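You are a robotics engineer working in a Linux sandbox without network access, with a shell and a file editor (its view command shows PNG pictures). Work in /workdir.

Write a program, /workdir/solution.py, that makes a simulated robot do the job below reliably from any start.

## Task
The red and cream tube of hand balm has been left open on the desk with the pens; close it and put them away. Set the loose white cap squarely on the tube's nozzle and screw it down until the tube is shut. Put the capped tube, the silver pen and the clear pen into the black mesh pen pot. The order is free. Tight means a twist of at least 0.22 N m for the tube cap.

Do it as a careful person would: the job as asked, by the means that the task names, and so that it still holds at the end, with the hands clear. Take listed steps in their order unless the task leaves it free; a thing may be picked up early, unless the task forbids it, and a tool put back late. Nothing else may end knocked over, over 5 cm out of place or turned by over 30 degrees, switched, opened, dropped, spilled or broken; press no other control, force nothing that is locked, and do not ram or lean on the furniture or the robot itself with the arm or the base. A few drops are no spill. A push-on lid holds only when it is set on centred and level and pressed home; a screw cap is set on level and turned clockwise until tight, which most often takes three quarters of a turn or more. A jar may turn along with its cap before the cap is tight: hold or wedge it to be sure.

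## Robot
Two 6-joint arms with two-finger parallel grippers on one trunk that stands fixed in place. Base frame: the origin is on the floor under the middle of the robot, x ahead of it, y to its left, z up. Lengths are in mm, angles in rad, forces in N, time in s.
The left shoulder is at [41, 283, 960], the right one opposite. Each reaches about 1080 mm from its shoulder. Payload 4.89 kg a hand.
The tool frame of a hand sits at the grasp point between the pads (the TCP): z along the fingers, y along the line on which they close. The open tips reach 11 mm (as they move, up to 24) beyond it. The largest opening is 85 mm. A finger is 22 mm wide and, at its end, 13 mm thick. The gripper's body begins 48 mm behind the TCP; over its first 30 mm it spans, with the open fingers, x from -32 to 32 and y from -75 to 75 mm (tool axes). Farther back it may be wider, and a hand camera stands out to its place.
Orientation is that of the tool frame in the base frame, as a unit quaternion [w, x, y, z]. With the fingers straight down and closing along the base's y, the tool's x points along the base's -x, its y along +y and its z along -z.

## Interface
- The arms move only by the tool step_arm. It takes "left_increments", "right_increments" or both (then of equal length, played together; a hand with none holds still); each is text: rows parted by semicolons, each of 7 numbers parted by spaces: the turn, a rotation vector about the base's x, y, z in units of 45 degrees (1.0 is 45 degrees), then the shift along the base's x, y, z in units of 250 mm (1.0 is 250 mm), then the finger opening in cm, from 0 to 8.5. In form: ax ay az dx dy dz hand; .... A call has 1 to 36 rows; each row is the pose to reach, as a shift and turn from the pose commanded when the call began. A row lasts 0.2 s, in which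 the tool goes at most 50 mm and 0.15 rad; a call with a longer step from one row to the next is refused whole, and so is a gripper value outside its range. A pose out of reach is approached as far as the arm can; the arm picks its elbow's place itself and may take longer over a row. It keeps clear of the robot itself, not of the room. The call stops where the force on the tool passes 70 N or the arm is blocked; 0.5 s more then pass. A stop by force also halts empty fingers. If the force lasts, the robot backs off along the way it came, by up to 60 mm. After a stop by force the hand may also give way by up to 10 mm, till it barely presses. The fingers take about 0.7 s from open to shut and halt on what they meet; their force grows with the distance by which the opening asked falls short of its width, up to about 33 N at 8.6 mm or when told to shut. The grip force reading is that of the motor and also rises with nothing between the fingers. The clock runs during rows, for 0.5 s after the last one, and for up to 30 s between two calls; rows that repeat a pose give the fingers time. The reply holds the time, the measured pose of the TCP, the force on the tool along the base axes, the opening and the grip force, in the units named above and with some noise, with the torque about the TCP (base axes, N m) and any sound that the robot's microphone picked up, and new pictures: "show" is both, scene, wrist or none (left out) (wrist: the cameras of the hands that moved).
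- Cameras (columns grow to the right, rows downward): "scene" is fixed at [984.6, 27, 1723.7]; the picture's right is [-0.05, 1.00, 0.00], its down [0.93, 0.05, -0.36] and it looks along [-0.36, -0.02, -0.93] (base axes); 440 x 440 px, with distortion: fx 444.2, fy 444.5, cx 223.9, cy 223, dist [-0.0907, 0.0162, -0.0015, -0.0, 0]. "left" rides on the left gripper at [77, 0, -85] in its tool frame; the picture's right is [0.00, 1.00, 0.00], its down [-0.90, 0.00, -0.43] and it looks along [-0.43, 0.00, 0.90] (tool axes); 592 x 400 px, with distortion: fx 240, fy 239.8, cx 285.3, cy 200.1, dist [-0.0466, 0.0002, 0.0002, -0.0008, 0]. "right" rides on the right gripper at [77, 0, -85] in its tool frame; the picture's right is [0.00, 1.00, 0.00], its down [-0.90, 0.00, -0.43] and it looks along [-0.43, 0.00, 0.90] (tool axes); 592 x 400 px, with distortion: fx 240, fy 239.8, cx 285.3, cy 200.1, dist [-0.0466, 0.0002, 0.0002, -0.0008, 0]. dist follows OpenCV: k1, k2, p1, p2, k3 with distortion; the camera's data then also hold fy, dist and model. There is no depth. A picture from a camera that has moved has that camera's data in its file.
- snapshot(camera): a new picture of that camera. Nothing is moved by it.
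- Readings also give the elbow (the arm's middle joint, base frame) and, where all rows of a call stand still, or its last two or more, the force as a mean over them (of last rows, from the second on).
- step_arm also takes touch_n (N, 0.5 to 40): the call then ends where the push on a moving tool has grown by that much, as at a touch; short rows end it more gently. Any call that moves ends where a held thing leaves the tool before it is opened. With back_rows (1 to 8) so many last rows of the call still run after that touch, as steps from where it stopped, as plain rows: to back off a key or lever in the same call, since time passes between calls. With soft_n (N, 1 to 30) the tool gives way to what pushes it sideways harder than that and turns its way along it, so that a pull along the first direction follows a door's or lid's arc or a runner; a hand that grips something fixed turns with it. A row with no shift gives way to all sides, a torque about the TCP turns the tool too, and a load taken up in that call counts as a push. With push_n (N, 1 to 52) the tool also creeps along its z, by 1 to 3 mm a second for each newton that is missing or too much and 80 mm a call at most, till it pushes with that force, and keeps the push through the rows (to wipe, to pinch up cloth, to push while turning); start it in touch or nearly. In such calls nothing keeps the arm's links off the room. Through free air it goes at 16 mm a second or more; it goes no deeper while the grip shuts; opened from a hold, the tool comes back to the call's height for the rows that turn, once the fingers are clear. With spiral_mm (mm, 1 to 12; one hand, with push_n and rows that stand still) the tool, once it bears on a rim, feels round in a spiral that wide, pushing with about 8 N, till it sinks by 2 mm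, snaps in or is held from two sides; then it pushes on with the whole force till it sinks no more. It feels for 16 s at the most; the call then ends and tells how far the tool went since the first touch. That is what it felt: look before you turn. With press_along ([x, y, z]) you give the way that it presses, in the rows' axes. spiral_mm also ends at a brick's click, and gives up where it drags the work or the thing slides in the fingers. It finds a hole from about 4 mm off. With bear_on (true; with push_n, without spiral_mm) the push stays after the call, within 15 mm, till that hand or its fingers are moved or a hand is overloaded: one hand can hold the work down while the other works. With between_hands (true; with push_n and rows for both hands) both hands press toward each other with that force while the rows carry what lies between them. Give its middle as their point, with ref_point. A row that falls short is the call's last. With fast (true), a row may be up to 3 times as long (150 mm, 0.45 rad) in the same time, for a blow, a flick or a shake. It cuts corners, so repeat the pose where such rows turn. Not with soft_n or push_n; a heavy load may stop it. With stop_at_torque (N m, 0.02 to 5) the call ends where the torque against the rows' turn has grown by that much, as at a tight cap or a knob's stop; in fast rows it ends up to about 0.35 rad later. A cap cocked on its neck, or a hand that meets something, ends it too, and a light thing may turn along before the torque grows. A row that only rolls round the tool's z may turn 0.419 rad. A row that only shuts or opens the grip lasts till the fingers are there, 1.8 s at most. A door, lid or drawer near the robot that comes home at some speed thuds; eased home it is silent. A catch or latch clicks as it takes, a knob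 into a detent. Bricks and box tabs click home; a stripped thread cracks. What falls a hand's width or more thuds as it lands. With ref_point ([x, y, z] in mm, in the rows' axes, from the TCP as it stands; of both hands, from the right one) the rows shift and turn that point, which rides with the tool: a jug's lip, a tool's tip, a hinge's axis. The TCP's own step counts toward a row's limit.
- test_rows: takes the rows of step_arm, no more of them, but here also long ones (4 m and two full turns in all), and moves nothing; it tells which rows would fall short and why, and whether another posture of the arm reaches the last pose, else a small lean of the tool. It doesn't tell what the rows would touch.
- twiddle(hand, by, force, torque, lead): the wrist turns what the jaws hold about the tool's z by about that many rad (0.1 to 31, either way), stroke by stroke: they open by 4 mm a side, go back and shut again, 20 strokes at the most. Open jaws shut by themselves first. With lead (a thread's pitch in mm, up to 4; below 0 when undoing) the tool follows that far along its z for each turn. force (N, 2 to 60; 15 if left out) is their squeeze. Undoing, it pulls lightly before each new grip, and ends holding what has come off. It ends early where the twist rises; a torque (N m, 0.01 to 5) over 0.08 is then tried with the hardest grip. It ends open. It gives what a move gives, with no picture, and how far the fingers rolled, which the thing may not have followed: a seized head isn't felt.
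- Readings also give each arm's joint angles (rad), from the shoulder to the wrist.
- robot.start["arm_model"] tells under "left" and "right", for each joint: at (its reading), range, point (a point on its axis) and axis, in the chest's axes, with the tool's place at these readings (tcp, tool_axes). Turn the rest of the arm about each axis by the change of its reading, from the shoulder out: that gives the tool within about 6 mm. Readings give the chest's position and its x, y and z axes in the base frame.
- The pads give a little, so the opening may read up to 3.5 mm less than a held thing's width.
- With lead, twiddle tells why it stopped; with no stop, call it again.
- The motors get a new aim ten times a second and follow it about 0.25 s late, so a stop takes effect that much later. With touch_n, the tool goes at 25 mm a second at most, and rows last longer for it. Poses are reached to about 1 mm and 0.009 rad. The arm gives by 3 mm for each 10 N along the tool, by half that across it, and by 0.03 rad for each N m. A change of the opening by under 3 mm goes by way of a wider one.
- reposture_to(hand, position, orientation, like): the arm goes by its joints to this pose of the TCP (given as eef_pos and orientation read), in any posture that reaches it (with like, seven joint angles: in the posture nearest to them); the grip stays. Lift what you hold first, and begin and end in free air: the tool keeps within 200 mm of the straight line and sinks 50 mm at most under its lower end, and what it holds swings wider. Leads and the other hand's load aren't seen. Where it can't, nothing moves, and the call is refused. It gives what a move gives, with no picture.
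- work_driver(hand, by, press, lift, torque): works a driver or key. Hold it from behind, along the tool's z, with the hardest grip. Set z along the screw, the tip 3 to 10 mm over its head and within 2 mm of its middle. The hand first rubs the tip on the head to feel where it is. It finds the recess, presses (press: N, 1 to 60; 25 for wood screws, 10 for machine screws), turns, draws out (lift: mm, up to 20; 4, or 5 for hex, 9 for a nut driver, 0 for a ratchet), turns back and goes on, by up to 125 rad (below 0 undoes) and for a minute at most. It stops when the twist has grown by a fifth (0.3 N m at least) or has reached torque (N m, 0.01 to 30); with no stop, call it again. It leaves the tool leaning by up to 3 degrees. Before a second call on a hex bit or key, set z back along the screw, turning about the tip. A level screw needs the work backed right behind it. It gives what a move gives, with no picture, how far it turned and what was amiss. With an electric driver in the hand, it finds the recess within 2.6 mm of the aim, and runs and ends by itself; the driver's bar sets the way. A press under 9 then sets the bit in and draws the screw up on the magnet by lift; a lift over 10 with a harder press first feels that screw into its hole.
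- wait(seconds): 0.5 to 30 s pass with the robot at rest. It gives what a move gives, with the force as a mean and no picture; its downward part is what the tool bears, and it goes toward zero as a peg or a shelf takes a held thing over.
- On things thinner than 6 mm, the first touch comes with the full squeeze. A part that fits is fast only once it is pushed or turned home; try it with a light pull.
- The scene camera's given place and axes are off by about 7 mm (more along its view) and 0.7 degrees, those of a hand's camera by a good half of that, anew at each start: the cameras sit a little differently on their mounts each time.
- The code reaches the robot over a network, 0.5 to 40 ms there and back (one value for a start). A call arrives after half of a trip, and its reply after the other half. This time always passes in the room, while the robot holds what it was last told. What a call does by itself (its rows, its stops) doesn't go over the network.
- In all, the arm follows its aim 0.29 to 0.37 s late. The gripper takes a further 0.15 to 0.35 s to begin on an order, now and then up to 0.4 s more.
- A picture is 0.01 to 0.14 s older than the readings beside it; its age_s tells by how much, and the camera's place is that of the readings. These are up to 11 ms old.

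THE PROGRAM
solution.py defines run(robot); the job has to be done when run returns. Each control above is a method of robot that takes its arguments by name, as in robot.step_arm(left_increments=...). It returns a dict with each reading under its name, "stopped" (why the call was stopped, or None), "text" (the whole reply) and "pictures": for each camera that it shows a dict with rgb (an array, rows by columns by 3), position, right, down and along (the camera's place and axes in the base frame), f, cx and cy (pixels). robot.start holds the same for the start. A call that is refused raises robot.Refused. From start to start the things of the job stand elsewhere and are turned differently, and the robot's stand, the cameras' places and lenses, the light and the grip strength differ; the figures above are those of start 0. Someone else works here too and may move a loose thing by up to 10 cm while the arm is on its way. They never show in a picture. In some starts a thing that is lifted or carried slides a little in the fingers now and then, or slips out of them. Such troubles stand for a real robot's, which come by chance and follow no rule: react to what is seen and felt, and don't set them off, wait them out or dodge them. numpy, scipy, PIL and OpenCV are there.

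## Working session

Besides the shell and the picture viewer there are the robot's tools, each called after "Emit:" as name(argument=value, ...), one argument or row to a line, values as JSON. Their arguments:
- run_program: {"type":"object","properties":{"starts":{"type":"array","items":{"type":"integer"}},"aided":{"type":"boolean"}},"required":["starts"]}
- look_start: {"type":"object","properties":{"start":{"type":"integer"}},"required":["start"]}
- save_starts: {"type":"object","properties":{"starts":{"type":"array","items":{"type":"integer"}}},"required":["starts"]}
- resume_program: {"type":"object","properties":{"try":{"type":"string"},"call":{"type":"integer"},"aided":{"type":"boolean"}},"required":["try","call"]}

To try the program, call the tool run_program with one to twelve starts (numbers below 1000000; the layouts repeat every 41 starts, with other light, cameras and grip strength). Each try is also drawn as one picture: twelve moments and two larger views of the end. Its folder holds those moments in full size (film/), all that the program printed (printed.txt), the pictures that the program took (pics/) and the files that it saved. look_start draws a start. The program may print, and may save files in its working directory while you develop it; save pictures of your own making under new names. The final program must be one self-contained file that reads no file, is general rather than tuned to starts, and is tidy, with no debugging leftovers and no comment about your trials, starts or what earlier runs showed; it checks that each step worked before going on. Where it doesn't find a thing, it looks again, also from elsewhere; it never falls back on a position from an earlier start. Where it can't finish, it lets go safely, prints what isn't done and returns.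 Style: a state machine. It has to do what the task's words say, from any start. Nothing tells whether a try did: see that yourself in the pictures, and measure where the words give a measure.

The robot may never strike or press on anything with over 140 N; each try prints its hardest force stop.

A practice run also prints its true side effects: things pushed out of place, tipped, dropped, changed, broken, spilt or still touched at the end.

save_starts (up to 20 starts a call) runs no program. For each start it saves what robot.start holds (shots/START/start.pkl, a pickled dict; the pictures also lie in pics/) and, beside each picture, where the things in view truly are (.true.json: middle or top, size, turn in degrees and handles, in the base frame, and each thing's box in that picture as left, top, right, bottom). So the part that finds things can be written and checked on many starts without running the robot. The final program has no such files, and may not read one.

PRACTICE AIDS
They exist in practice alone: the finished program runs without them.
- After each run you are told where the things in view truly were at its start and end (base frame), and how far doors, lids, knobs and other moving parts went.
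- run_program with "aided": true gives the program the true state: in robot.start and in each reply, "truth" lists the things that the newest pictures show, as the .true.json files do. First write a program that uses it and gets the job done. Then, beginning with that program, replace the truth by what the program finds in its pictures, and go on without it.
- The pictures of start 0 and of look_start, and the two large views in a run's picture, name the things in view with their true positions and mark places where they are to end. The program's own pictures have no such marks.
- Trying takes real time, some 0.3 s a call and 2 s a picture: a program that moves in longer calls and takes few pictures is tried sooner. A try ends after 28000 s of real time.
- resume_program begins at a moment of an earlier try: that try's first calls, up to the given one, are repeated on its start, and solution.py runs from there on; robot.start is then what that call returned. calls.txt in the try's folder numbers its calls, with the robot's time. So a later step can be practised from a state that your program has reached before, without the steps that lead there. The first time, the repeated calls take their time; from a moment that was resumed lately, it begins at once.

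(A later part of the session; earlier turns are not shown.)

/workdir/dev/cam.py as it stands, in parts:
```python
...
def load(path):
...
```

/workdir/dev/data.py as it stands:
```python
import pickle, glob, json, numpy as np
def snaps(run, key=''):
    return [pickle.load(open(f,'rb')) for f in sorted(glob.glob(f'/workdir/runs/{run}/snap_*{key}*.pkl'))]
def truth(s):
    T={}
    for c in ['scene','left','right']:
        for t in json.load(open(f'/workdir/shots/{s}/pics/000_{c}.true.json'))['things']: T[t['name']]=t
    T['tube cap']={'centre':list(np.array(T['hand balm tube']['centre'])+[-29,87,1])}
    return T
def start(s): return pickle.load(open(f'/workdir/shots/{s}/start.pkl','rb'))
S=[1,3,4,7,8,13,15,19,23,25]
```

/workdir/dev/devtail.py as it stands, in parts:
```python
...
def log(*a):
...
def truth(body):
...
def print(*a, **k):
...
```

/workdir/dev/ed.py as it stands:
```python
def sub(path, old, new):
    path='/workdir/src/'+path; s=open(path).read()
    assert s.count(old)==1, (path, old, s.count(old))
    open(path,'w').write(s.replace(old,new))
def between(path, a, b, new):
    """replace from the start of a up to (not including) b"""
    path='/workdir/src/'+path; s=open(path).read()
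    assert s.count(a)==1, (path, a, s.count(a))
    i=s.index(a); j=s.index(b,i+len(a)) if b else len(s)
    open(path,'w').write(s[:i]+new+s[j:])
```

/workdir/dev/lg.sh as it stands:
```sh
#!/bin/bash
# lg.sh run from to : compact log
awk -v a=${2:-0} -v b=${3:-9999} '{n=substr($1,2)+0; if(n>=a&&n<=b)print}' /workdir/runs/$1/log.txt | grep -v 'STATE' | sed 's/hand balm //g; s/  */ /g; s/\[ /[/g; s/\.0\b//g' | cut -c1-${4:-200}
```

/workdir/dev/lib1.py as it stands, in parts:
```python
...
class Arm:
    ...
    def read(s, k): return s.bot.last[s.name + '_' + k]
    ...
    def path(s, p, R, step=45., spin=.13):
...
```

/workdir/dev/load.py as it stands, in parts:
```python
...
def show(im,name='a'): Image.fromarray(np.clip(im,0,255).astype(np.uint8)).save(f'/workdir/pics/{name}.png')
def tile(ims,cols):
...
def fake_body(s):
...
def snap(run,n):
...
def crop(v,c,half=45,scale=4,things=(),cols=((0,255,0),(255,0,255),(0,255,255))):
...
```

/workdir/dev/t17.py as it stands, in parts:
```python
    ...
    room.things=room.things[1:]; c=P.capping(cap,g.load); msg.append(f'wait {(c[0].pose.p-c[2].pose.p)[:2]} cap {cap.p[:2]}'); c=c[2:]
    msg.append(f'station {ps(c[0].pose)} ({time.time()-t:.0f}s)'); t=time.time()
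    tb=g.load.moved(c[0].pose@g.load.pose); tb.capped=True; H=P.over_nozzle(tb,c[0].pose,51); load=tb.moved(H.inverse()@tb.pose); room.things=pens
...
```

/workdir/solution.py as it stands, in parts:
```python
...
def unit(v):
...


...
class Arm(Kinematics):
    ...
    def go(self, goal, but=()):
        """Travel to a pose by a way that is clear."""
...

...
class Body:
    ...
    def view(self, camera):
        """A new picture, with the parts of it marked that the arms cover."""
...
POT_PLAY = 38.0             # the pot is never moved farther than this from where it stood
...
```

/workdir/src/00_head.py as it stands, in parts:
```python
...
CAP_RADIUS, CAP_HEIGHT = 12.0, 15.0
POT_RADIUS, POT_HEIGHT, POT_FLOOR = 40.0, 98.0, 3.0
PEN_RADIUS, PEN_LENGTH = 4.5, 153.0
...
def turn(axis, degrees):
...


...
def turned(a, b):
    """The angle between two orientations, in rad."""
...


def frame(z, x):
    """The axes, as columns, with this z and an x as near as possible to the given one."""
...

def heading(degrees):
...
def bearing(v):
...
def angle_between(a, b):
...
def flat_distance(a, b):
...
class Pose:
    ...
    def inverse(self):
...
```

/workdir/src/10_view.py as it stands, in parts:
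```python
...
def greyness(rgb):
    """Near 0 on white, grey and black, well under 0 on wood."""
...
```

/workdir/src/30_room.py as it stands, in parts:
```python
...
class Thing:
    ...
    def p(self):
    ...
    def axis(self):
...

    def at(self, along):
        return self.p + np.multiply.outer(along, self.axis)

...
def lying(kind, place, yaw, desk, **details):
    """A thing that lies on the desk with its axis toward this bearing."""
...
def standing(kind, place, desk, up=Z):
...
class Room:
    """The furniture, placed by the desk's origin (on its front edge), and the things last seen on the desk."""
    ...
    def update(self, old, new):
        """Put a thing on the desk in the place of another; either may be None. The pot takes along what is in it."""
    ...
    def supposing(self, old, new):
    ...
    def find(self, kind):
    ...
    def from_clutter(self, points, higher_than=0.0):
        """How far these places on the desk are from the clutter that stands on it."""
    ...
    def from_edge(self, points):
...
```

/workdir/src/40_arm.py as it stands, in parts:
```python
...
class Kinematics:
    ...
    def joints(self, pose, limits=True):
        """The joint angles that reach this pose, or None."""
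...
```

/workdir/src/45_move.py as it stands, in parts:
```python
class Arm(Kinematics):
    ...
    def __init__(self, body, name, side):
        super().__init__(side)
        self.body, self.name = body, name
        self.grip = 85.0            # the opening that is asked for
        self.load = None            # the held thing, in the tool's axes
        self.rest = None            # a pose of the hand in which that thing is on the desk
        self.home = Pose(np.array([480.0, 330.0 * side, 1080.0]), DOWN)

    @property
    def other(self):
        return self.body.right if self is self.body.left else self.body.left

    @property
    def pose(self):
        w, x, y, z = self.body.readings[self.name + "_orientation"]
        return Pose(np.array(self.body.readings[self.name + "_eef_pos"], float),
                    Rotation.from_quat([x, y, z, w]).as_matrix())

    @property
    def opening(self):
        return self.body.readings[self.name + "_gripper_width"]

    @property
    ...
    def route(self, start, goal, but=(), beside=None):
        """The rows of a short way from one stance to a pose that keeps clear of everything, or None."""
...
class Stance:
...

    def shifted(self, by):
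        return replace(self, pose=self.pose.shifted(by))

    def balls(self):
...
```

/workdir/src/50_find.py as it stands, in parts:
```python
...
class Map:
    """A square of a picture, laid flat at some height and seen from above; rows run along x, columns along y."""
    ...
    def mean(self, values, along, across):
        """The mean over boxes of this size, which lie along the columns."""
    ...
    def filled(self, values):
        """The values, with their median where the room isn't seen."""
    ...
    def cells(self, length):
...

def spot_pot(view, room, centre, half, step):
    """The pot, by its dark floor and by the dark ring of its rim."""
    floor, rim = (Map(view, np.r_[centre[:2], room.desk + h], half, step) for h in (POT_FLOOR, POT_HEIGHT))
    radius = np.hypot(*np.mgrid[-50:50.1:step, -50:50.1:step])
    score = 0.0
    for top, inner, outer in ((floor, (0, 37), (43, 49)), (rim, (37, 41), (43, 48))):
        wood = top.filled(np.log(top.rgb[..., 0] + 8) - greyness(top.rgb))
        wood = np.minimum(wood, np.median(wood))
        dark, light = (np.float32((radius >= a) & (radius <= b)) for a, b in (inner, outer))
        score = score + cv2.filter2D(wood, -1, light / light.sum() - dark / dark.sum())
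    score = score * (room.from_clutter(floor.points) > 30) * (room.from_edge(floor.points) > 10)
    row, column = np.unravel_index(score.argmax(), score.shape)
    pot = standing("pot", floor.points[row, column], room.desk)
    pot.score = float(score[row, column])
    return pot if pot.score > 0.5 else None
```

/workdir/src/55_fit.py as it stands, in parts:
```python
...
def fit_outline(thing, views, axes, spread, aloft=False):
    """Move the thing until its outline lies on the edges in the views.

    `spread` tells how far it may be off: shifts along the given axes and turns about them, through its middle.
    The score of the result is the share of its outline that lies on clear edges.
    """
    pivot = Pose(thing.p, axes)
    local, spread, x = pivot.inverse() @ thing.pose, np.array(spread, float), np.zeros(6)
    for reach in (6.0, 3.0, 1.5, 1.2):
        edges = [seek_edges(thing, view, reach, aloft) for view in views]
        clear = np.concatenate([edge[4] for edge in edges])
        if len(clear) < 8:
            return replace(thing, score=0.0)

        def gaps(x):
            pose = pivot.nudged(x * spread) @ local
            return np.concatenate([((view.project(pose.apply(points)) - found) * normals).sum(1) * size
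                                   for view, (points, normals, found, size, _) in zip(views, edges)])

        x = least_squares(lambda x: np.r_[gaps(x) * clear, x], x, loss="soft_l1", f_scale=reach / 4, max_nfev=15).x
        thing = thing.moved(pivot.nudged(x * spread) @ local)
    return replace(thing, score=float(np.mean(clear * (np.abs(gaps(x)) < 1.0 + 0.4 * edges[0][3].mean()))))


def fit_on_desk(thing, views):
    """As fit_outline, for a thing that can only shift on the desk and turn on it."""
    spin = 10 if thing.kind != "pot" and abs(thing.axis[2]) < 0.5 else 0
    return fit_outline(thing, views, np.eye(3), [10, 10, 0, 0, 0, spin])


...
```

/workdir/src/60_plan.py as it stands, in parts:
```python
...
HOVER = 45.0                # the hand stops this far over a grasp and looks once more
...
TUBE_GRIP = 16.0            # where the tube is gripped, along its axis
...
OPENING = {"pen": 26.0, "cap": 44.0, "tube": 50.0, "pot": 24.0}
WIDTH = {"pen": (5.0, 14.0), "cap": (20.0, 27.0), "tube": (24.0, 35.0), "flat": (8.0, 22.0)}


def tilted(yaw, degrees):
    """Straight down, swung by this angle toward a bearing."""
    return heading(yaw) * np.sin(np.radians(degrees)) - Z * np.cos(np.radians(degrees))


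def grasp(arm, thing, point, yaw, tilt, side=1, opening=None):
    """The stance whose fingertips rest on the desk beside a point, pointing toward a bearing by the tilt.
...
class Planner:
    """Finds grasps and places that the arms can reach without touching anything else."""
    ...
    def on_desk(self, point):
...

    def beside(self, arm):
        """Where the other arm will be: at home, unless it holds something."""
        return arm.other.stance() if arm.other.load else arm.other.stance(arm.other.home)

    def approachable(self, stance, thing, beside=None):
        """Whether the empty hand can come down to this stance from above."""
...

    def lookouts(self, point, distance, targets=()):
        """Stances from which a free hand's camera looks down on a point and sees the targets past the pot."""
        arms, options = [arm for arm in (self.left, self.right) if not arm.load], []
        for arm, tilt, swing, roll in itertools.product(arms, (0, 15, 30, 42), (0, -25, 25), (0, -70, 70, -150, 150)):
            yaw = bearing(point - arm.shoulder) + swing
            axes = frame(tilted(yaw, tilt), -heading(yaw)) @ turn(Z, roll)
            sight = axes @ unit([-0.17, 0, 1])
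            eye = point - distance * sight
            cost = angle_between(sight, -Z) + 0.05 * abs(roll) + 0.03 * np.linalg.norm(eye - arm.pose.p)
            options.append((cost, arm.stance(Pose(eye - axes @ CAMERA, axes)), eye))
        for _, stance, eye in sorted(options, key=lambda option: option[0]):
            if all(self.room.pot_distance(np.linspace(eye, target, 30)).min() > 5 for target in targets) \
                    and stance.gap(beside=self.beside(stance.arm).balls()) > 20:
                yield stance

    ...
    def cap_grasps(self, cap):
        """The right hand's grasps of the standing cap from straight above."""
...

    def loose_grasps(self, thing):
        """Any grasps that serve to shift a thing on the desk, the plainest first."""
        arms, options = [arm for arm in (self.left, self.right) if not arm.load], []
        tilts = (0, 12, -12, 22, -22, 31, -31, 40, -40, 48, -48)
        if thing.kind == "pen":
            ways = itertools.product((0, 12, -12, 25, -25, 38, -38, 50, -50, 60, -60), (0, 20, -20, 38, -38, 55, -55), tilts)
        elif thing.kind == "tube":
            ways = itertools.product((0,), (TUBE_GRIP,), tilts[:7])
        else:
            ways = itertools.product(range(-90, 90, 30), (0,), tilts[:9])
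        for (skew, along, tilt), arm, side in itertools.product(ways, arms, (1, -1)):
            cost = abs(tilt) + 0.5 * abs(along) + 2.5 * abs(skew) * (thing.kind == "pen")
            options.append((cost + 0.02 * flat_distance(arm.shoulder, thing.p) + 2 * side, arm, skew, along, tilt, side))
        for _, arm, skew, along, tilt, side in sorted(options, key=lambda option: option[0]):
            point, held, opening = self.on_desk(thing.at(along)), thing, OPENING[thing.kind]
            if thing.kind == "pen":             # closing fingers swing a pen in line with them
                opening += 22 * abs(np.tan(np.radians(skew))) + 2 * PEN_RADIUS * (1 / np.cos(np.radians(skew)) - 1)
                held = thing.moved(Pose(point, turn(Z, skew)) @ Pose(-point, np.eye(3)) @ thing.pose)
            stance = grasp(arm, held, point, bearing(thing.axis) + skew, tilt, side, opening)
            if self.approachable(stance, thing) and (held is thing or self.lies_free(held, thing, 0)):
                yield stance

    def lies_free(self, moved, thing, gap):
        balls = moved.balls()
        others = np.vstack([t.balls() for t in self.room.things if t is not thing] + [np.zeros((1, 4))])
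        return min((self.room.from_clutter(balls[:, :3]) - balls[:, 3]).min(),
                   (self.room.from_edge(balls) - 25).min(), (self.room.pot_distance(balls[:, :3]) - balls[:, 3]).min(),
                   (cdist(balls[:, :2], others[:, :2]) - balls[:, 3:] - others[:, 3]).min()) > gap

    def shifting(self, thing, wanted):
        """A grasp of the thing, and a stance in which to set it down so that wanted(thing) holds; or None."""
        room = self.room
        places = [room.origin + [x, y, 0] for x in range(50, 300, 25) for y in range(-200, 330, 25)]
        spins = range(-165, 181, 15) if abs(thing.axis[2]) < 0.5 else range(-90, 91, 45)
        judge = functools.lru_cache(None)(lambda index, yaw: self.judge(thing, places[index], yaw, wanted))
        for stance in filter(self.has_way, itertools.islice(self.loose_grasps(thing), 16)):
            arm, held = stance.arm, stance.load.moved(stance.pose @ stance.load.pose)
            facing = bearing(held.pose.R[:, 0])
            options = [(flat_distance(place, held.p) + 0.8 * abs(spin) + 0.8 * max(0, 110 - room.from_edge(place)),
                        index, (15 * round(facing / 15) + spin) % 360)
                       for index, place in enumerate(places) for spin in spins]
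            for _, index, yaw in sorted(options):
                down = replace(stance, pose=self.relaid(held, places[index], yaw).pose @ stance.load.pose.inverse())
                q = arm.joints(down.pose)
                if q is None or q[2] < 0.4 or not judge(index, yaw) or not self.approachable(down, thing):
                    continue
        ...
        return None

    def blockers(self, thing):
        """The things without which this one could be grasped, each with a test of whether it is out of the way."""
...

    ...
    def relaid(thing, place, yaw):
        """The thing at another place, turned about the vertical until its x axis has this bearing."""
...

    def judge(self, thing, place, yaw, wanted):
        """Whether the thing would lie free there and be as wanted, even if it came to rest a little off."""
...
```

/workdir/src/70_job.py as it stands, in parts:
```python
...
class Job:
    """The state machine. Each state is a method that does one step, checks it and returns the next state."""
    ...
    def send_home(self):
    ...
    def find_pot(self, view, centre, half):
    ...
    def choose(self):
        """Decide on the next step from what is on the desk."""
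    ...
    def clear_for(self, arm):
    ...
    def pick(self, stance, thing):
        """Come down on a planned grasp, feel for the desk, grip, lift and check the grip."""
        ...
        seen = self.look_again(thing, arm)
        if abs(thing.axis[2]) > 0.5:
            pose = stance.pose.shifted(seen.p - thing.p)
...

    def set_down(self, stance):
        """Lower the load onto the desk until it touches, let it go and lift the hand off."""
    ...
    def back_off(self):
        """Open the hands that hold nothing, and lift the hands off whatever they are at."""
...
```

```bash
cd /workdir/dev; python3 rep.py 016_start7 118 150| cut -c1-200; ./lg.sh 016_start7 128 150 150; python3 - <<'E'
from load import *
ims=[]
for run,n in (('016_start66',152),('016_start66',174),('016_start66',175),('016_start66',207),('016_start2',367),('016_start66',30)):
    d=snap(run,n); pot=d['state']['room'][1]
    if pot is None:
        pot=standing('pot',[892,-70],752.6)
    sc=d['cam']=='scene'
    ims.append(crop(d['view'],pot.at(50),half=50 if sc else 150,scale=3 if sc else 1,things=[pot]))
show(tile(ims,3))
E
```

```text
120 s tube@[744 -48 799]y-75t12; cap@[733 -51 851]y-135t12
139 s clear@[852 292 758]y-110t0
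[130 314s] touch [-0.1 0.3 0.5]
[134 319s] grip 0.00
[134 319s] PRINT Setback: the left fingers missed the pen
[139 330s] seen <pot [755.2 -43.9 752.5] ax 0/0 s 0.80> <pen [958.6 45.4 757. ] ax 156/90 s 0.45 L153> <pen [853.9 299.2 757. ] ax 72/90 s 0.40 L153> 
[141 339s] pen <pen [850.4 288. 757. ] ax -110/90 s 1.00 L161> -1.0300612
[141 339s] take left ([830.9 234.5 778.7] z 70/26 x 70)
[143 344s] again <pen [850.4 288. 757. ] ax -110/90 s 1.00 L161> <pen [850.4 288. 757. ] ax -110/90 s 1.00 L161>
[148 352s] touch [0.2 -0.2 0.5]
```

View /workdir/pics/a.png

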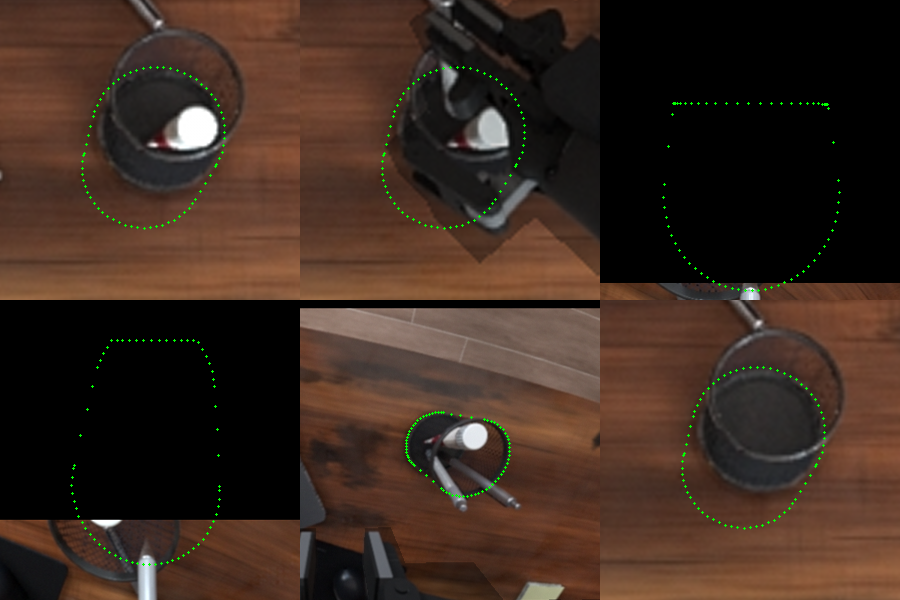

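```bash
cd /workdir/dev; python3 - <<'E'
from load import *
ims=[]
for run,n in (('016_start8',129),('016_start8',135),('016_start8',175),('016_start8',240),('016_start8',255),('016_start8',192),('016_start9',92),('016_start9',93),('016_start7',82),('016_start7',83),('016_start3',119),('016_start3',120)):
    try: d=snap(run,n)
    except Exception as e: print(run,n,'none'); continue
    c=[t for t in d['truth'] if t['name']=='tube cap']
    if not c: print('nocap',run,n); continue
    print(run,n,d['cam'],c[0]['centre'],c[0]['yaw'],c[0]['tilt'],np.linalg.norm(d['view'].pose.p-c[0]['centre']).round())
    ims.append(crop(d['view'],np.array(c[0]['centre'],float),half=36,scale=3))
show(tile(ims,5))
E
ls ../runs/016_start9/snap_0[89]* ../runs/016_start7/snap_08*
```

```text
016_start8 129 left [833.0, 104.0, 765.0] -34.0 90 158.0
016_start8 135 left [833.0, 104.0, 765.0] -34.0 90 158.0
016_start8 175 right [803.0, 103.0, 765.0] -34.0 90 153.0
016_start8 240 left [822.0, 82.0, 765.0] 150.0 90 167.0
016_start8 255 right [822.0, 82.0, 765.0] 150.0 90 153.0
016_start8 192 left [886.0, 58.0, 885.0] 108.0 110 117.0
016_start9 92 none
016_start9 93 none
016_start7 82 right [788.0, 126.0, 913.0] -77.0 6 130.0
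016_start7 83 none
016_start3 119 left [887.0, 63.0, 884.0] -71.0 21 110.0
016_start3 120 right [887.0, 63.0, 884.0] -71.0 21 131.0
../runs/016_start7/snap_081_left.pkl
../runs/016_start7/snap_082_right.pkl
../runs/016_start7/snap_087_left.pkl
../runs/016_start9/snap_083_right.pkl
../runs/016_start9/snap_084_left.pkl
../runs/016_start9/snap_087_left.pkl
../runs/016_start9/snap_088_right.pkl
../runs/016_start9/snap_098_left.pkl
```

View /workdir/pics/a.png

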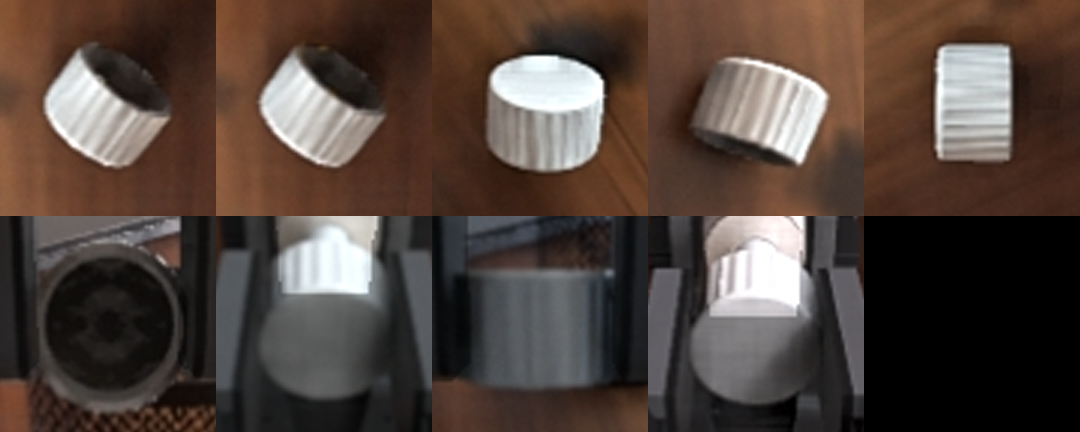

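```bash
cd /workdir/dev; for r in 2 3 7 8 9 66; do echo == $r; python3 rep.py 016_start$r | grep -o "^[0-9]* .\|[a-z]* in [a-z]* err[^;]*" | awk '/^[0-9]/{n=$0;next}{print n, $0}' | python3 -c "
import sys,re
for l in sys.stdin:
    e=[float(x) for x in re.search(r'err\[(.*?)\]',l).group(1).split()]; t=re.search(r'tilt (\d+)/(\d+)',l); a,b=int(t.group(1)),int(t.group(2))
    if max(map(abs,e))>2.2 or min(abs(a-b),abs(180-a-b))>3: print(l.strip())
" | head -12; done
```

```text
== 2
98 r tube in left err[-4.9 -0.2 -0.9] tilt 17/16
99 l tube in left err[-4.9 -0.2 -0.9] tilt 17/16
306 s silver in left err[3.6 0.6 1.5] tilt 96/11
307 l silver in left err[3.6 0.6 1.5] tilt 96/11
356 s clear in left err[1.2 0.3 1.4] tilt 80/11
357 l clear in left err[1.2 0.3 1.4] tilt 80/11
== 3
== 7
199 s clear in left err[ 4.1 -0.9 -0.4] tilt 86/11
200 l clear in left err[ 4.1 -0.9 -0.4] tilt 86/11
272 s silver in left err[-4.5 -0.5 -2.7] tilt 92/11
273 l silver in left err[-4.5 -0.5 -2.7] tilt 92/11
== 8
188 r cap in right err[ 5.9  1.3 -0.6] tilt 90/20
189 l cap in right err[ 5.9  1.3 -0.6] tilt 90/20
192 l cap in right err[ 5.4  0.7 -0.1] tilt 110/20
193 r cap in right err[ 5.4  0.7 -0.1] tilt 110/20
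== 9
174 s silver in right err[2.2 0.1 0.3] tilt 79/11
175 r silver in right err[2.2 0.1 0.3] tilt 79/11
232 s clear in left err[ 2.2 -0.4  0.7] tilt 80/11
233 l clear in left err[ 2.2 -0.4  0.7] tilt 80/11
== 66
98 l tube in left err[-0.4  0.2 -2.3] tilt 22/21
99 r tube in left err[-0.4  0.2 -2.3] tilt 22/21
174 s clear in right err[4.9 0.1 0.8] tilt 79/11
175 r clear in right err[4.9 0.1 0.8] tilt 79/11
206 s clear in left err[ 3.8 -0.5  0.9] tilt 80/11
207 l clear in left err[ 3.8 -0.5  0.9] tilt 80/11
237 s clear in left err[ 2.1 -0.2  0.7] tilt 80/11
238 l clear in left err[ 2.1 -0.2  0.7] tilt 80/11
268 s clear in left err[ 2.9 -0.7  0.8] tilt 80/11
269 l clear in left err[ 2.9 -0.7  0.8] tilt 80/11
300 s clear in left err[ 2.4 -1.   0.7] tilt 80/11
301 l clear in left err[ 2.4 -1.   0.7] tilt 80/11
```

```bash
cd /workdir/dev; cat > t30.py <<'E'
# pot finder on all saved scene views
from load import *
def cases(pattern='01[2-9]_*',cam='scene',every=1):
    for r in sorted(glob.glob('/workdir/runs/'+pattern)):
        run=r.split('/')[-1]
        for f in sorted(glob.glob(f'{r}/snap_*_{cam}.pkl'))[2::every]:
            n=int(f.split('snap_')[1][:3]); d=snap(run,n)
            T={t['name']:t for t in d['truth'] or []}
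            if 'pen pot' in T and d['state']['room']: yield run,n,d,T
if __name__=='__main__':
  for run,n,d,T in cases():
    room=Room(d['state']['room'][0]); c=np.array(T['pen pot']['centre']); v=d['view']
    if d['state']['left'] or d['state']['right']: continue
    t=time.time(); p=spot_pot(v,room,room.origin+[200,80,0],460,2.5); dt=time.time()-t
    good=fit_on_desk(standing('pot',c,room.desk),[v])
    if p is None: print(run,n,'none; at truth',round(good.score,2)); continue
    f=fit_on_desk(p,[v])
    if flat_distance(f.p,c)>2.5 or f.score<0.6: print(run,n,'spot',flat_distance(p.p,c).round(),round(p.score,2),'fit',flat_distance(f.p,c).round(1),round(f.score,2),'at truth',round(good.score,2),len(d['state']['room'][3]))
E
python3 t30.py 2>&1 | awk '{k=$1; c[k]++; if(c[k]<=3)print}'
```

```text
014_start1 46 spot 1.0 1.09 fit 2.5 0.88 at truth 0.88 0
014_start1 127 spot 1.0 1.05 fit 2.6 0.81 at truth 0.81 1
014_start1 150 spot 1.0 1.04 fit 2.7 0.8 at truth 0.8 2
014_start16 50 spot 4.0 0.91 fit 2.7 0.86 at truth 0.84 0
014_start25 259 spot 122.0 0.64 fit 136.5 0.21 at truth 0.95 2
016_start2 365 spot 27.0 0.89 fit 37.6 0.29 at truth 0.79 3
016_start2 374 spot 27.0 0.89 fit 37.5 0.26 at truth 0.78 3
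016_start2 383 spot 27.0 0.89 fit 37.7 0.28 at truth 0.72 3
016_start66 126 spot 18.0 0.98 fit 26.5 0.38 at truth 0.97 1
016_start66 152 spot 18.0 0.98 fit 26.5 0.39 at truth 0.95 1
016_start66 188 spot 18.0 0.99 fit 26.4 0.39 at truth 0.95 1
016_start9 240 spot 19.0 0.99 fit 4.1 0.71 at truth 0.91 3
```

```bash
cd /workdir/dev; python3 - <<'E'
from ed import *
between('50_find.py','def spot_pot(',None,'''def spot_pot(view, room, centre, half, step):
    """The pot: of the places with a grey floor under a grey ring, the one where its outline fits best."""
    floor, rim = (Map(view, np.r_[centre[:2], room.desk + h], half, step) for h in (POT_FLOOR, POT_HEIGHT))
    radius = np.hypot(*np.mgrid[-50:50.1:step, -50:50.1:step])
    score = 0.0
    for top, inner, outer in ((floor, (0, 37), (43, 49)), (rim, (37, 41), (43, 48))):
        inside, outside = (np.float32((radius >= a) & (radius <= b)) for a, b in (inner, outer))
        score = score + cv2.filter2D(top.filled(greyness(top.rgb)), -1, inside / inside.sum() - outside / outside.sum())
    score = score * (room.from_clutter(floor.points) > 30) * (room.from_edge(floor.points) > 10)
    peaks = (score == ndimage.maximum_filter(score, floor.cells(14))) & (score > 0.2)
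    pots = [standing("pot", place, room.desk) for place in floor.points[peaks][np.argsort(-score[peaks])[:5]]]
    pots = [fit_on_desk(fit_on_desk(pot, [view]), [view]) for pot in pots + [room.pot] if pot]
    return max((pot for pot in pots if pot.score > 0.55), key=lambda pot: pot.score, default=None)


''')
sub('55_fit.py','''    return replace(thing, score=float(np.mean(clear * (np.abs(gaps(x)) < 1.0 + 0.4 * edges[0][3].mean()))))''','''    sizes = np.concatenate([edge[3] for edge in edges])
    return replace(thing, score=float(np.mean(clear * (np.abs(gaps(x)) < 1.0 + 0.4 * sizes))))''')
E
cat > t31.py <<'E'
from t30 import *
worst=[];ts=[]
for run,n,d,T in cases():
    room=Room(d['state']['room'][0]); c=np.array(T['pen pot']['centre']); v=d['view']
    if d['state']['left'] or d['state']['right']: continue
    t=time.time(); p=spot_pot(v,room,room.origin+[200,80,0],460,2.5); ts.append(time.time()-t)
    if p is None: print(run,n,'none'); continue
    worst.append(p.score)
    if flat_distance(p.p,c)>3.5 or p.score<0.65: print(run,n,'fit',flat_distance(p.p,c).round(1),round(p.score,2),len(d['state']['room'][3]))
print(len(worst),np.percentile(worst,[0,5,50]),np.mean(ts))
E
python3 t31.py
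```

```text
175 [0.67 0.71 0.8 ] 0.9907838957650321
```

```bash
cd /workdir/dev; python3 - <<'E'
from ed import *
sub('60_plan.py','''    def lookouts(self, point, distance, targets=()):
        """Stances from which a free hand's camera looks down on a point and sees the targets past the pot."""''',
'''    def lookouts(self, point, distance, targets=(), way=-Z):
        """Stances from which a free hand's camera looks at a point, about this way, and sees the targets."""''')
sub('60_plan.py','cost = angle_between(sight, -Z) + 0.05','cost = angle_between(sight, way) + 0.05')
between('60_plan.py','    def loose_grasps(','    def lies_free(','''    def loose_grasps(self, thing):
        """Any grasps that serve to shift a thing on the desk, the plainest first."""
        tilts, options = (0, 12, -12, 22, -22, 31, -31, 40, -40, 48, -48), []
        if thing.kind == "pen":
            ways = itertools.product(both_ways(0, 12, 25, 38, 50, 60), both_ways(0, 20, 38, 55), tilts)
        elif thing.kind == "tube":
            ways = itertools.product((0,), (TUBE_GRIP,), tilts[:7])
        else:
            ways = itertools.product((0, 90, *both_ways(22, 68)) if thing.lies else range(-90, 90, 30), (0,), tilts[:9])
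        for (skew, along, tilt), arm, side in itertools.product(ways, self.free_arms(), (1, -1)):
            swing = thing.lies * (skew - 90 * round(skew / 90) * (thing.kind == "cap"))
            cost = abs(tilt) + 0.5 * abs(along) + 2.5 * abs(swing) + 0.02 * flat_distance(arm.shoulder, thing.p)
            options.append((cost + 2 * side, arm, skew, swing, along, tilt, side))
        for _, arm, skew, swing, along, tilt, side in sorted(options, key=lambda option: option[0]):
            point, opening = self.on_desk(thing.at(along)), OPENING[thing.kind]
            held = thing.moved(Pose(point, turn(Z, swing)) @ thing.pose.shifted(-point))    # the fingers line it up
            if thing.kind == "pen":
                opening += 22 * abs(np.tan(np.radians(skew))) + 2 * PEN_RADIUS * (1 / np.cos(np.radians(skew)) - 1)
            stance = grasp(arm, held, point, bearing(thing.axis) + skew, tilt, side, opening)
            if self.approachable(stance, thing) and (not swing or self.lies_free(held, thing, 0)):
                yield stance

    def righting_grasps(self, cap):
        """Slanted grasps of a tumbled cap. Put down with the opposite slant, it is a quarter turn nearer upright."""
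        yaws = [bearing(-cap.axis)] if cap.lies else range(-180, 180, 30)
        for (tilt, side), arm, yaw in itertools.product(((35, -1), (55, 1), (28, -1), (62, 1)), self.free_arms(), yaws):
            beyond = (CAP_HEIGHT / 2 if cap.lies else CAP_RADIUS) - 0.5 - 11 * np.cos(np.radians(tilt))
            held = cap.moved(Pose(cap.p, frame(cap.axis, heading(yaw - 90))))
            stance = grasp(arm, held, self.on_desk(cap.p + beyond * heading(yaw)), yaw, tilt, side)
            if self.approachable(stance, cap):
                yield stance

    def righted(self, cap):
        """The cap as it rests after a quarter turn about its x axis."""
        height = self.room.desk + (CAP_HEIGHT / 2 if cap.lies else CAP_RADIUS)
        return cap.moved(Pose(np.r_[cap.p[:2], height], cap.pose.R @ turn(X, -90)))

    def cap_in_reach(self, cap):
        return any(self.cap_grasps(cap) if cap.axis[2] > 0.5 else self.righting_grasps(cap))

''')
between('60_plan.py','    def shifting(','    def blockers(','''    def shifting(self, thing, wanted, righting=False):
        """A grasp of the thing, and a stance in which to set it down so that wanted(thing) holds; or None."""
        room, verdicts = self.room, {}
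        places = [room.origin + [x, y, 0] for x in range(50, 300, 25) for y in range(-200, 330, 25)]
        spins = range(-165, 181, 15) if thing.lies or righting else range(-90, 91, 45)
        grasps = self.righting_grasps(thing) if righting else self.loose_grasps(thing)
        for stance in filter(self.has_way, itertools.islice(grasps, 16)):
            arm, held = stance.arm, self.righted(stance.held) if righting else stance.held
            facing = 15 * round(bearing(held.pose.R[:, 0]) / 15)
            options = [(flat_distance(place, held.p) + 0.8 * abs(spin) + 0.8 * max(0, 110 - room.from_edge(place)),
                        index, (facing + spin) % 360) for index, place in enumerate(places) for spin in spins]
            for _, index, yaw in sorted(options):
                laid, key = self.relaid(held, places[index], yaw), (index, yaw * held.lies)
                down = replace(stance, pose=laid.pose @ stance.load.pose.inverse())
                q = arm.joints(down.pose)
                if q is None or q[2] < 0.4 or not verdicts.get(key, True) or not self.approachable(down, thing):
                    continue
                verdicts[key] = verdicts.get(key) or self.suits(laid, thing, wanted)
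                start = replace(stance.shifted(HOVER * Z), opening=WIDTH[thing.kind][1])
                if verdicts[key] and arm.route(start, down.pose.shifted(HOVER * Z), [thing], self.beside(arm)):
                    return stance, down
        return None

''')
between('60_plan.py','    def judge(',None,'''    def suits(self, laid, thing, wanted):
        """Whether the thing, laid like this, would lie free and be as wanted, even if it came to rest a little off."""
        if not self.lies_free(laid, thing, 22):
            return False
        for x, y, spin in ((0, 0, 0), (5, 5, 4), (5, -5, -4), (-6, 0, 0)):
            moved = laid.moved(Pose(laid.p + [x, y, 0], turn(Z, spin) @ laid.pose.R))
            with self.room.supposing(thing, moved):
                if not wanted(moved):
                    return False
        return True


''')
sub('60_plan.py','''    def beside(self, arm):''','''    def free_arms(self):
        return [arm for arm in (self.left, self.right) if not arm.load]

    def beside(self, arm):''')
sub('60_plan.py','''        arms, options = [arm for arm in (self.left, self.right) if not arm.load], []
        for arm, tilt, swing, roll in itertools.product(arms, (0, 15, 30, 42), (0, -25, 25), (0, -70, 70, -150, 150)):''','''        options, tilts = [], (0, 15, 30, 42)
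        for arm, tilt, swing, roll in itertools.product(self.free_arms(), tilts, both_ways(0, 25), both_ways(0, 70, 150)):''')
sub('60_plan.py','''def tilted(yaw, degrees):''','''def both_ways(*values):
    return [sign * value for value in values for sign in (1, -1) if value or sign > 0]


def tilted(yaw, degrees):''')
sub('30_room.py','''    def at(self, along):''','''    @property
    def lies(self):
        return abs(self.axis[2]) < 0.5

    def at(self, along):''')
sub('45_move.py','''    def shifted(self, by):
        return replace(self, pose=self.pose.shifted(by))
''','''    @property
    def held(self):
        return self.load.moved(self.pose @ self.load.pose)

    def shifted(self, by):
        return replace(self, pose=self.pose.shifted(by))
''')
sub('55_fit.py','''    spin = 10 if thing.kind != "pot" and abs(thing.axis[2]) < 0.5 else 0
    return fit_outline(thing, views, np.eye(3), [10, 10, 0, 0, 0, spin])''','''    return fit_outline(thing, views, np.eye(3), [10, 10, 0, 0, 0, 10 * thing.lies])''')
sub('70_job.py','if abs(thing.axis[2]) > 0.5:','if not thing.lies:')
sub('60_plan.py','''WIDTH = {"pen": (5.0, 14.0), "cap": (20.0, 27.0),''','''WIDTH = {"pen": (5.0, 14.0), "cap": (12.0, 28.0),''')
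E
cat > t32.py <<'E'
from load import *
rng=np.random.default_rng(int(sys.argv[1]))
for s in (0,3,7,8,16,25):
    for k in range(4):
        b=fake_body(s); room=b.room; P=Planner(b)
        old=room.find('cap')[0]
        while True:
            place=room.origin+[rng.uniform(40,260),rng.uniform(-50,280),0]
            cap=lying('cap',place,rng.uniform(-180,180),room.desk) if k else standing('cap',place,room.desk,-Z)
            if P.lies_free(cap,old,2): break
        room.update(old,cap); out=[f'{s} {cap.p[:2].round()} {bearing(cap.axis):.0f}/{cap.axis[2]:.0f}:']; t=time.time()
        for step in range(5):
            if cap.axis[2]>0.5 and P.cap_grasps(cap): out.append('OK'); break
            plan=cap.axis[2]<0.5 and P.shifting(cap,P.cap_in_reach,True); tag='right'
            if not plan: plan=P.shifting(cap,P.cap_in_reach); tag='shift'
            if not plan: out.append('FAIL'); break
            up,down=plan; new=down.held; room.update(cap,new); cap=new
            out.append(f'{tag} {up.arm.name[0]} t{angle_between(up.pose.z,-Z):.0f}->{angle_between(down.pose.z,-Z):.0f} rot{np.degrees(turned(up.pose.R,down.pose.R)):.0f} d{flat_distance(up.held.p,new.p):.0f};')
        print(*out,f'{time.time()-t:.0f}s',flush=True)
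E
timeout 550 python3 t32.py 1
```

```text
0 [803. 264.] -180/-1: right l t35->55 rot90 d12; right l t35->55 rot90 d106; OK 2s
0 [722. 263.] -68/0: right l t35->55 rot90 d63; OK 1s
0 [783. 223.] -33/0: right l t35->55 rot90 d63; OK 1s
0 [811. -41.] 91/0: right l t55->35 rot105 d42; OK 1s
3 [908.   9.] -180/-1: right l t35->55 rot94 d85; right l t35->55 rot90 d0; OK 2s
3 [963.   0.] -17/0: shift l t22->22 rot73 d68; right r t35->55 rot94 d35; OK 4s
3 [819.  33.] -107/0: right l t35->55 rot90 d18; OK 1s
3 [848. 148.] -79/0: right r t35->55 rot95 d76; OK 1s
7 [797. 274.] -180/-1: right l t35->55 rot90 d4; right l t35->55 rot90 d106; OK 2s
7 [902. 189.] 15/0: FAIL 0s
7 [699. 124.] -15/0: shift l t0->0 rot15 d1; right l t35->55 rot90 d0; OK 1s
7 [704. 162.] 127/0: right l t35->55 rot90 d44; OK 1s
8 [920. -14.] -180/-1: FAIL 1s
8 [975.  68.] 4/0: shift l t22->22 rot71 d130; right l t55->35 rot94 d125; OK 10s
8 [940. 160.] -111/0: right l t28->62 rot90 d153; OK 4s
8 [978. 184.] 136/0: right l t35->55 rot120 d197; OK 5s
16 [792.  63.] -180/-1: right l t35->55 rot90 d15; right l t35->55 rot90 d0; OK 1s
16 [948. 126.] -79/0: shift l t12->12 rot26 d48; right l t35->55 rot90 d90; OK 3s
16 [837.  61.] 110/0: right l t35->55 rot95 d19; OK 1s
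16 [987. -11.] 32/0: shift l t31->31 rot58 d116; right l t35->55 rot91 d127; OK 7s
25 [795. 122.] -180/-1: right l t35->55 rot90 d5; right l t35->55 rot90 d25; OK 1s
25 [935. -19.] 97/0: right l t35->55 rot108 d87; OK 2s
25 [837. 174.] -157/0: right l t35->55 rot96 d100; OK 2s
25 [972. -46.] -45/0: FAIL 0s
```

```bash
cd /workdir; cat > build.sh <<'E'
#!/bin/bash
# ./build.sh dev [experiment] | final
cd /workdir
if [ "$1" = final ]; then cat src/[0-9]*.py | grep -v '#DEV' > solution.py; else cat src/[0-9]*.py dev/devtail.py ${2:+dev/$2.py} > solution.py; fi
python3 -c "import ast;ast.parse(open('/workdir/solution.py').read())" && wc -l solution.py
E
python3 - <<'E'
import sys; sys.path.insert(0,'/workdir/dev')
from ed import *
between('70_job.py','    def find_pot(','    def choose(','''    def find_pot(self, view, centre, half):
        pot = spot_pot(view, self.room, centre, half, 2.5)
        if pot:
            self.room.update(self.room.pot, pot)
            if self.pot_place is None or flat_distance(pot.p, self.pot_place) > POT_PLAY + 8:
                self.pot_place = pot.p
        return pot

''')
E
cat > dev/exp1.py <<'E'
def _exp(self):
    room, P = self.room, self.planner
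    for step in range(4):
        cap = room.find('cap')[0]
        if not cap.lies:
            new = standing('cap', cap.p, room.desk, -Z); room.update(cap, new); cap = new
        plan = P.shifting(cap, lambda c: any(P.righting_grasps(c)), True)
        log('EXP', step, cap, plan and plan[0].pose, plan and plan[1].pose)
        if not plan: break
        try:
            self.pick(plan[0], cap); self.set_down(plan[1])
        except Setback as e:
            log('SETBACK', e); self.back_off(); self.send_home(); self.body.view('scene'); break
        cap = room.find('cap')[0]
        for way in (-Z, unit([1, 1, -1.4]), unit([1, -1, -1.4])):
            st = next(P.lookouts(cap.p, 170, [cap.p], way)); self.clear_for(st.arm); st.arm.go(st.pose); self.body.view(st.arm.name)
            log('VIEW', cap, truth(self.body))
        self.send_home(); self.body.view('scene')
Job.choose = _exp
E
./build.sh dev exp1
```

```text
1943 solution.py
```

Emit:
run_program(
  starts=[0,1,9,16],
  aided=true,
)

```text
start 0: the program ran to its end; ended at 92 s after 39 calls; force stops 0; side effects: none; picture: runs/017_start0/film.png
truly, at the start (base frame, mm): hand balm tube middle [799.0, 143.0, 759.0], turned -1.0 degrees; pen pot middle [724.0, -132.0, 802.0], turned 34.0 degrees; silver pen middle [827.0, 35.0, 758.0], turned -35.0 degrees; clear pen middle [932.0, 59.0, 758.0], turned 109.0 degrees
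truly, at the end (base frame, mm): hand balm tube middle [799.0, 143.0, 759.0], turned -1.0 degrees; pen pot middle [724.0, -132.0, 802.0], turned 34.0 degrees; silver pen middle [827.0, 35.0, 758.0], turned -35.0 degrees; clear pen middle [932.0, 59.0, 758.0], turned 109.0 degrees; tube cap middle [770.0, 230.0, 760.0], turned -90.0 degrees
truly, parts that move: volume knob turns from 0 (shut) to 270 (open) degrees: 0 at the start, 0 to 0 on the way, 0 at the end; mic gain knob turns from 0 (shut) to 270 (open) degrees: 0 at the start, 0 to 0 on the way, 0 at the end; line gain knob turns from 0 (shut) to 270 (open) degrees: 0 at the start, 0 to 0 on the way, 0 at the end; monitor screen turns from 0 (shut) to 16 (open) degrees: -0 at the start, -0 to -0 on the way, -0 at the end; bench side speaker power button slides from 0 (shut) to 2 (open) mm: -0 at the start, -0 to -0 on the way, -0 at the end; mouse click button slides from 0 (shut) to 1 (open) mm: -0 at the start, -0 to -0 on the way, -0 at the end; earbud case lid turns from 0 (shut) to 100 (open) degrees: -0 at the start, -0 to -0 on the way, -0 at the end; monitor dimmer button slides from 0 (shut) to 2 (open) mm: -0 at the start, -0 to -0 on the way, -0 at the end

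start 1: the program ran to its end; ended at 91 s after 37 calls; force stops 0; side effects: none; picture: runs/017_start1/film.png
truly, at the start (base frame, mm): hand balm tube middle [799.0, 93.0, 759.0], turned -1.0 degrees; pen pot middle [793.0, -30.0, 802.0], turned -168.0 degrees; silver pen middle [882.0, -87.0, 758.0], turned 109.0 degrees; clear pen middle [917.0, 131.0, 758.0], turned 89.0 degrees; tube cap middle [770.0, 180.0, 760.0], turned -90.0 degrees
truly, at the end (base frame, mm): hand balm tube middle [799.0, 93.0, 759.0], turned -1.0 degrees; pen pot middle [793.0, -30.0, 802.0], turned -168.0 degrees; silver pen middle [882.0, -87.0, 758.0], turned 109.0 degrees; clear pen middle [917.0, 131.0, 758.0], turned 89.0 degrees
truly, parts that move: volume knob turns from 0 (shut) to 270 (open) degrees: 0 at the start, 0 to 0 on the way, 0 at the end; mic gain knob turns from 0 (shut) to 270 (open) degrees: 0 at the start, 0 to 0 on the way, 0 at the end; line gain knob turns from 0 (shut) to 270 (open) degrees: 0 at the start, 0 to 0 on the way, 0 at the end; monitor screen turns from 0 (shut) to 16 (open) degrees: -0 at the start, -0 to -0 on the way, -0 at the end; monitor dimmer button slides from 0 (shut) to 2 (open) mm: -0 at the start, -0 to -0 on the way, -0 at the end; monitor brighter button slides from 0 (shut) to 2 (open) mm: -0 at the start, -0 to -0 on the way, -0 at the end; bench side speaker power button slides from 0 (shut) to 2 (open) mm: -0 at the start, -0 to -0 on the way, -0 at the end; clear pen button slides from 0 (shut) to 4 (open) mm: -0 at the start, -0 to -0 on the way, -0 at the end

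start 9: the program ran to its end; ended at 94 s after 39 calls; force stops 0; side effects: none; picture: runs/017_start9/film.png
truly, at the start (base frame, mm): hand balm tube middle [799.0, 93.0, 759.0], turned -1.0 degrees; pen pot middle [785.0, -136.0, 802.0], turned 157.0 degrees; silver pen middle [912.0, -148.0, 758.0], turned -84.0 degrees; clear pen middle [956.0, 36.0, 758.0], turned 68.0 degrees; bench side speaker level knob middle [911.0, -462.0, 970.0], turned to 135.0 degrees (shut 0.0, open 270.0); tube cap middle [770.0, 180.0, 760.0], turned -90.0 degrees; bench side speaker power button middle [972.0, -321.0, 968.0], slid to -0.0 (shut 0.0, open 2.0); grey laptop lid middle [807.0, -450.0, 770.0], turned to -0.0 degrees (shut 0.0, open 105.0)
truly, at the end (base frame, mm): hand balm tube middle [799.0, 93.0, 759.0], turned -1.0 degrees; pen pot middle [785.0, -136.0, 802.0], turned 157.0 degrees; silver pen middle [912.0, -148.0, 758.0], turned -84.0 degrees; clear pen middle [956.0, 36.0, 758.0], turned 68.0 degrees
truly, parts that move: bench side speaker level knob turns from 0 (shut) to 270 (open) degrees: 135 at the start, 135 to 135 on the way, 135 at the end; bench side speaker power button slides from 0 (shut) to 2 (open) mm: -0 at the start, -0 to -0 on the way, -0 at the end; grey laptop lid turns from 0 (shut) to 105 (open) degrees: -0 at the start, -0 to -0 on the way, -0 at the end; volume knob turns from 0 (shut) to 270 (open) degrees: 0 at the start, 0 to 0 on the way, 0 at the end; mic gain knob turns from 0 (shut) to 270 (open) degrees: 0 at the start, 0 to 0 on the way, 0 at the end; line gain knob turns from 0 (shut) to 270 (open) degrees: 0 at the start, 0 to 0 on the way, 0 at the end; monitor screen turns from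 0 (shut) to 16 (open) degrees: -0 at the start, -0 to -0 on the way, -0 at the end; mouse click button slides from 0 (shut) to 1 (open) mm: -0 at the start, -0 to -0 on the way, -0 at the end

start 16: the program ran to its end; ended at 364 s after 159 calls; force stops 0; side effects: none; picture: runs/017_start16/film.png
truly, at the start (base frame, mm): hand balm tube middle [899.0, 43.0, 759.0], turned -1.0 degrees; pen pot middle [896.0, -104.0, 802.0], turned 136.0 degrees; silver pen middle [1006.0, -140.0, 758.0], turned 90.0 degrees; clear pen middle [1022.0, 38.0, 758.0], turned -175.0 degrees
truly, at the end (base frame, mm): hand balm tube middle [899.0, 43.0, 759.0], turned -1.0 degrees; pen pot middle [896.0, -104.0, 802.0], turned 136.0 degrees; silver pen middle [1006.0, -140.0, 758.0], turned 90.0 degrees; clear pen middle [1022.0, 38.0, 758.0], turned -175.0 degrees
truly, parts that move: volume knob turns from 0 (shut) to 270 (open) degrees: 0 at the start, 0 to 0 on the way, 0 at the end; mic gain knob turns from 0 (shut) to 270 (open) degrees: 0 at the start, 0 to 0 on the way, 0 at the end; monitor screen turns from 0 (shut) to 16 (open) degrees: -0 at the start, -0 to -0 on the way, -0 at the end; laptop second ctrl key slides from 0 (shut) to 1 (open) mm: -0 at the start, -0 to -0 on the way, -0 at the end; line gain knob turns from 0 (shut) to 270 (open) degrees: 0 at the start, 0 to 0 on the way, 0 at the end; laptop fn key slides from 0 (shut) to 1 (open) mm: -0 at the start, -0 to -0 on the way, -0 at the end; laptop second shift key slides from 0 (shut) to 1 (open) mm: -0 at the start, -0 to -0 on the way, -0 at the end; laptop second alt key slides from 0 (shut) to 1 (open) mm: -0 at the start, -0 to -0 on the way, -0 at the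 end
```

```bash
cd /workdir/dev; for r in 0 1 9 16; do echo == $r; ./lg.sh 017_start$r 31 999 170 | grep -v VIEW; done
```

```text
== 0
[31 71s] seen <pot [723. -131.6 752.6] ax 0/0 s 0.75> <tube [798.5 141.5 758.9] ax -92/82 s 0.88> <cap [769.6 229.8 760.1] ax 0/0 s 0.82> <pen [932.8 51.8 757.1] ax 108/9
[31 71s] EXP 0 <cap [769.6 229.8 760.1] ax -180/180 s 0.00> ([778.3 234.8 776.9] z -150/35 x 30) ([764.5 220.6 774.7] z 30/55 x 30)
[34 82s] again <cap [769.6 229.8 760.1] ax -180/180 s 0.00> <cap [771. 230.3 760.1] ax 0/180 s 0.48>
[34 82s] SETBACK the cap is no longer where it was
== 1
[32 81s] again <cap [769. 178.5 760.8] ax -180/180 s 0.00> <cap [770.3 178.9 760.8] ax 0/180 s 0.47>
[32 81s] SETBACK the cap is no longer where it was
== 9
[31 72s] seen <pot [784.6 -135.7 752.5] ax 0/0 s 0.92> <tube [799. 91.8 758.8] ax -92/82 s 0.91> <cap [770.8 180.7 760. ] ax 0/0 s 1.00> <pen [951.9 28.5 757. ] ax 68/90 
[31 72s] EXP 0 <cap [770.8 180.7 760. ] ax -180/180 s 0.00> ([779.5 185.7 776.7] z -150/35 x 30) ([764.5 169.6 774.5] z 30/55 x 30)
[34 84s] again <cap [770.8 180.7 760. ] ax -180/180 s 0.00> <cap [770.4 180. 760. ] ax 0/180 s 0.53>
[34 84s] SETBACK the cap is no longer where it was
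== 16
[31 74s] seen <pot [895.8 -106.3 752.5] ax 0/0 s 0.90> <tube [898.3 39.8 758.8] ax -92/82 s 0.90> <cap [869.4 128.4 760. ] ax 0/0 s 1.00> <pen [1009.4 36.1 757. ] ax 4/90
[31 74s] EXP 0 <cap [869.4 128.4 760. ] ax -180/180 s 0.00> ([874.4 137.1 776.8] z -120/35 x 60) ([869.6 112.5 774.6] z 60/55 x 60)
[33 84s] again <cap [869.4 128.4 760. ] ax -180/180 s 0.00> <cap [869.7 128.5 760. ] ax 0/180 s 0.78>
[37 91s] touch [0.1 0.4 0.6]
[41 96s] grip 23.40
[62 150s] EXP 1 <cap [879.7 128.4 767.7] ax 60/91 s 0.00> ([886.2 139.7 777. ] z -120/28 x 60) ([873.3 118.9 773. ] z 60/62 x 60)
[64 155s] again <cap [879.7 128.4 767.7] ax 60/91 s 0.00> <cap [880.7 129.1 767.7] ax 59/91 s 0.80>
[70 164s] touch [-0.7 0.1 0.5]
[74 169s] grip 23.70
[94 222s] EXP 2 <cap [880.9 130.2 760. ] ax -180/180 s 0.00> ([880.9 140.2 776.8] z -90/35 x 90) ([869.6 112.5 774.6] z 60/55 x 60)
[96 228s] again <cap [880.9 130.2 760. ] ax -180/180 s 0.00> <cap [881.6 130.1 760. ] ax 0/180 s 0.95>
[102 237s] touch [-1.1 0.3 0.7]
[106 242s] grip 23.80
[127 294s] EXP 3 <cap [879.4 130.1 766.1] ax 60/90 s 0.00> ([885.9 141.4 777. ] z -120/28 x 60) ([872.5 117.5 773. ] z 60/62 x 60)
[129 300s] again <cap [879.4 130.1 766.1] ax 60/90 s 0.00> <cap [885.1 128.4 766.1] ax 61/90 s 0.79>
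[134 307s] touch [-0.1 1.4 0.6]
[138 313s] grip 23.90
```

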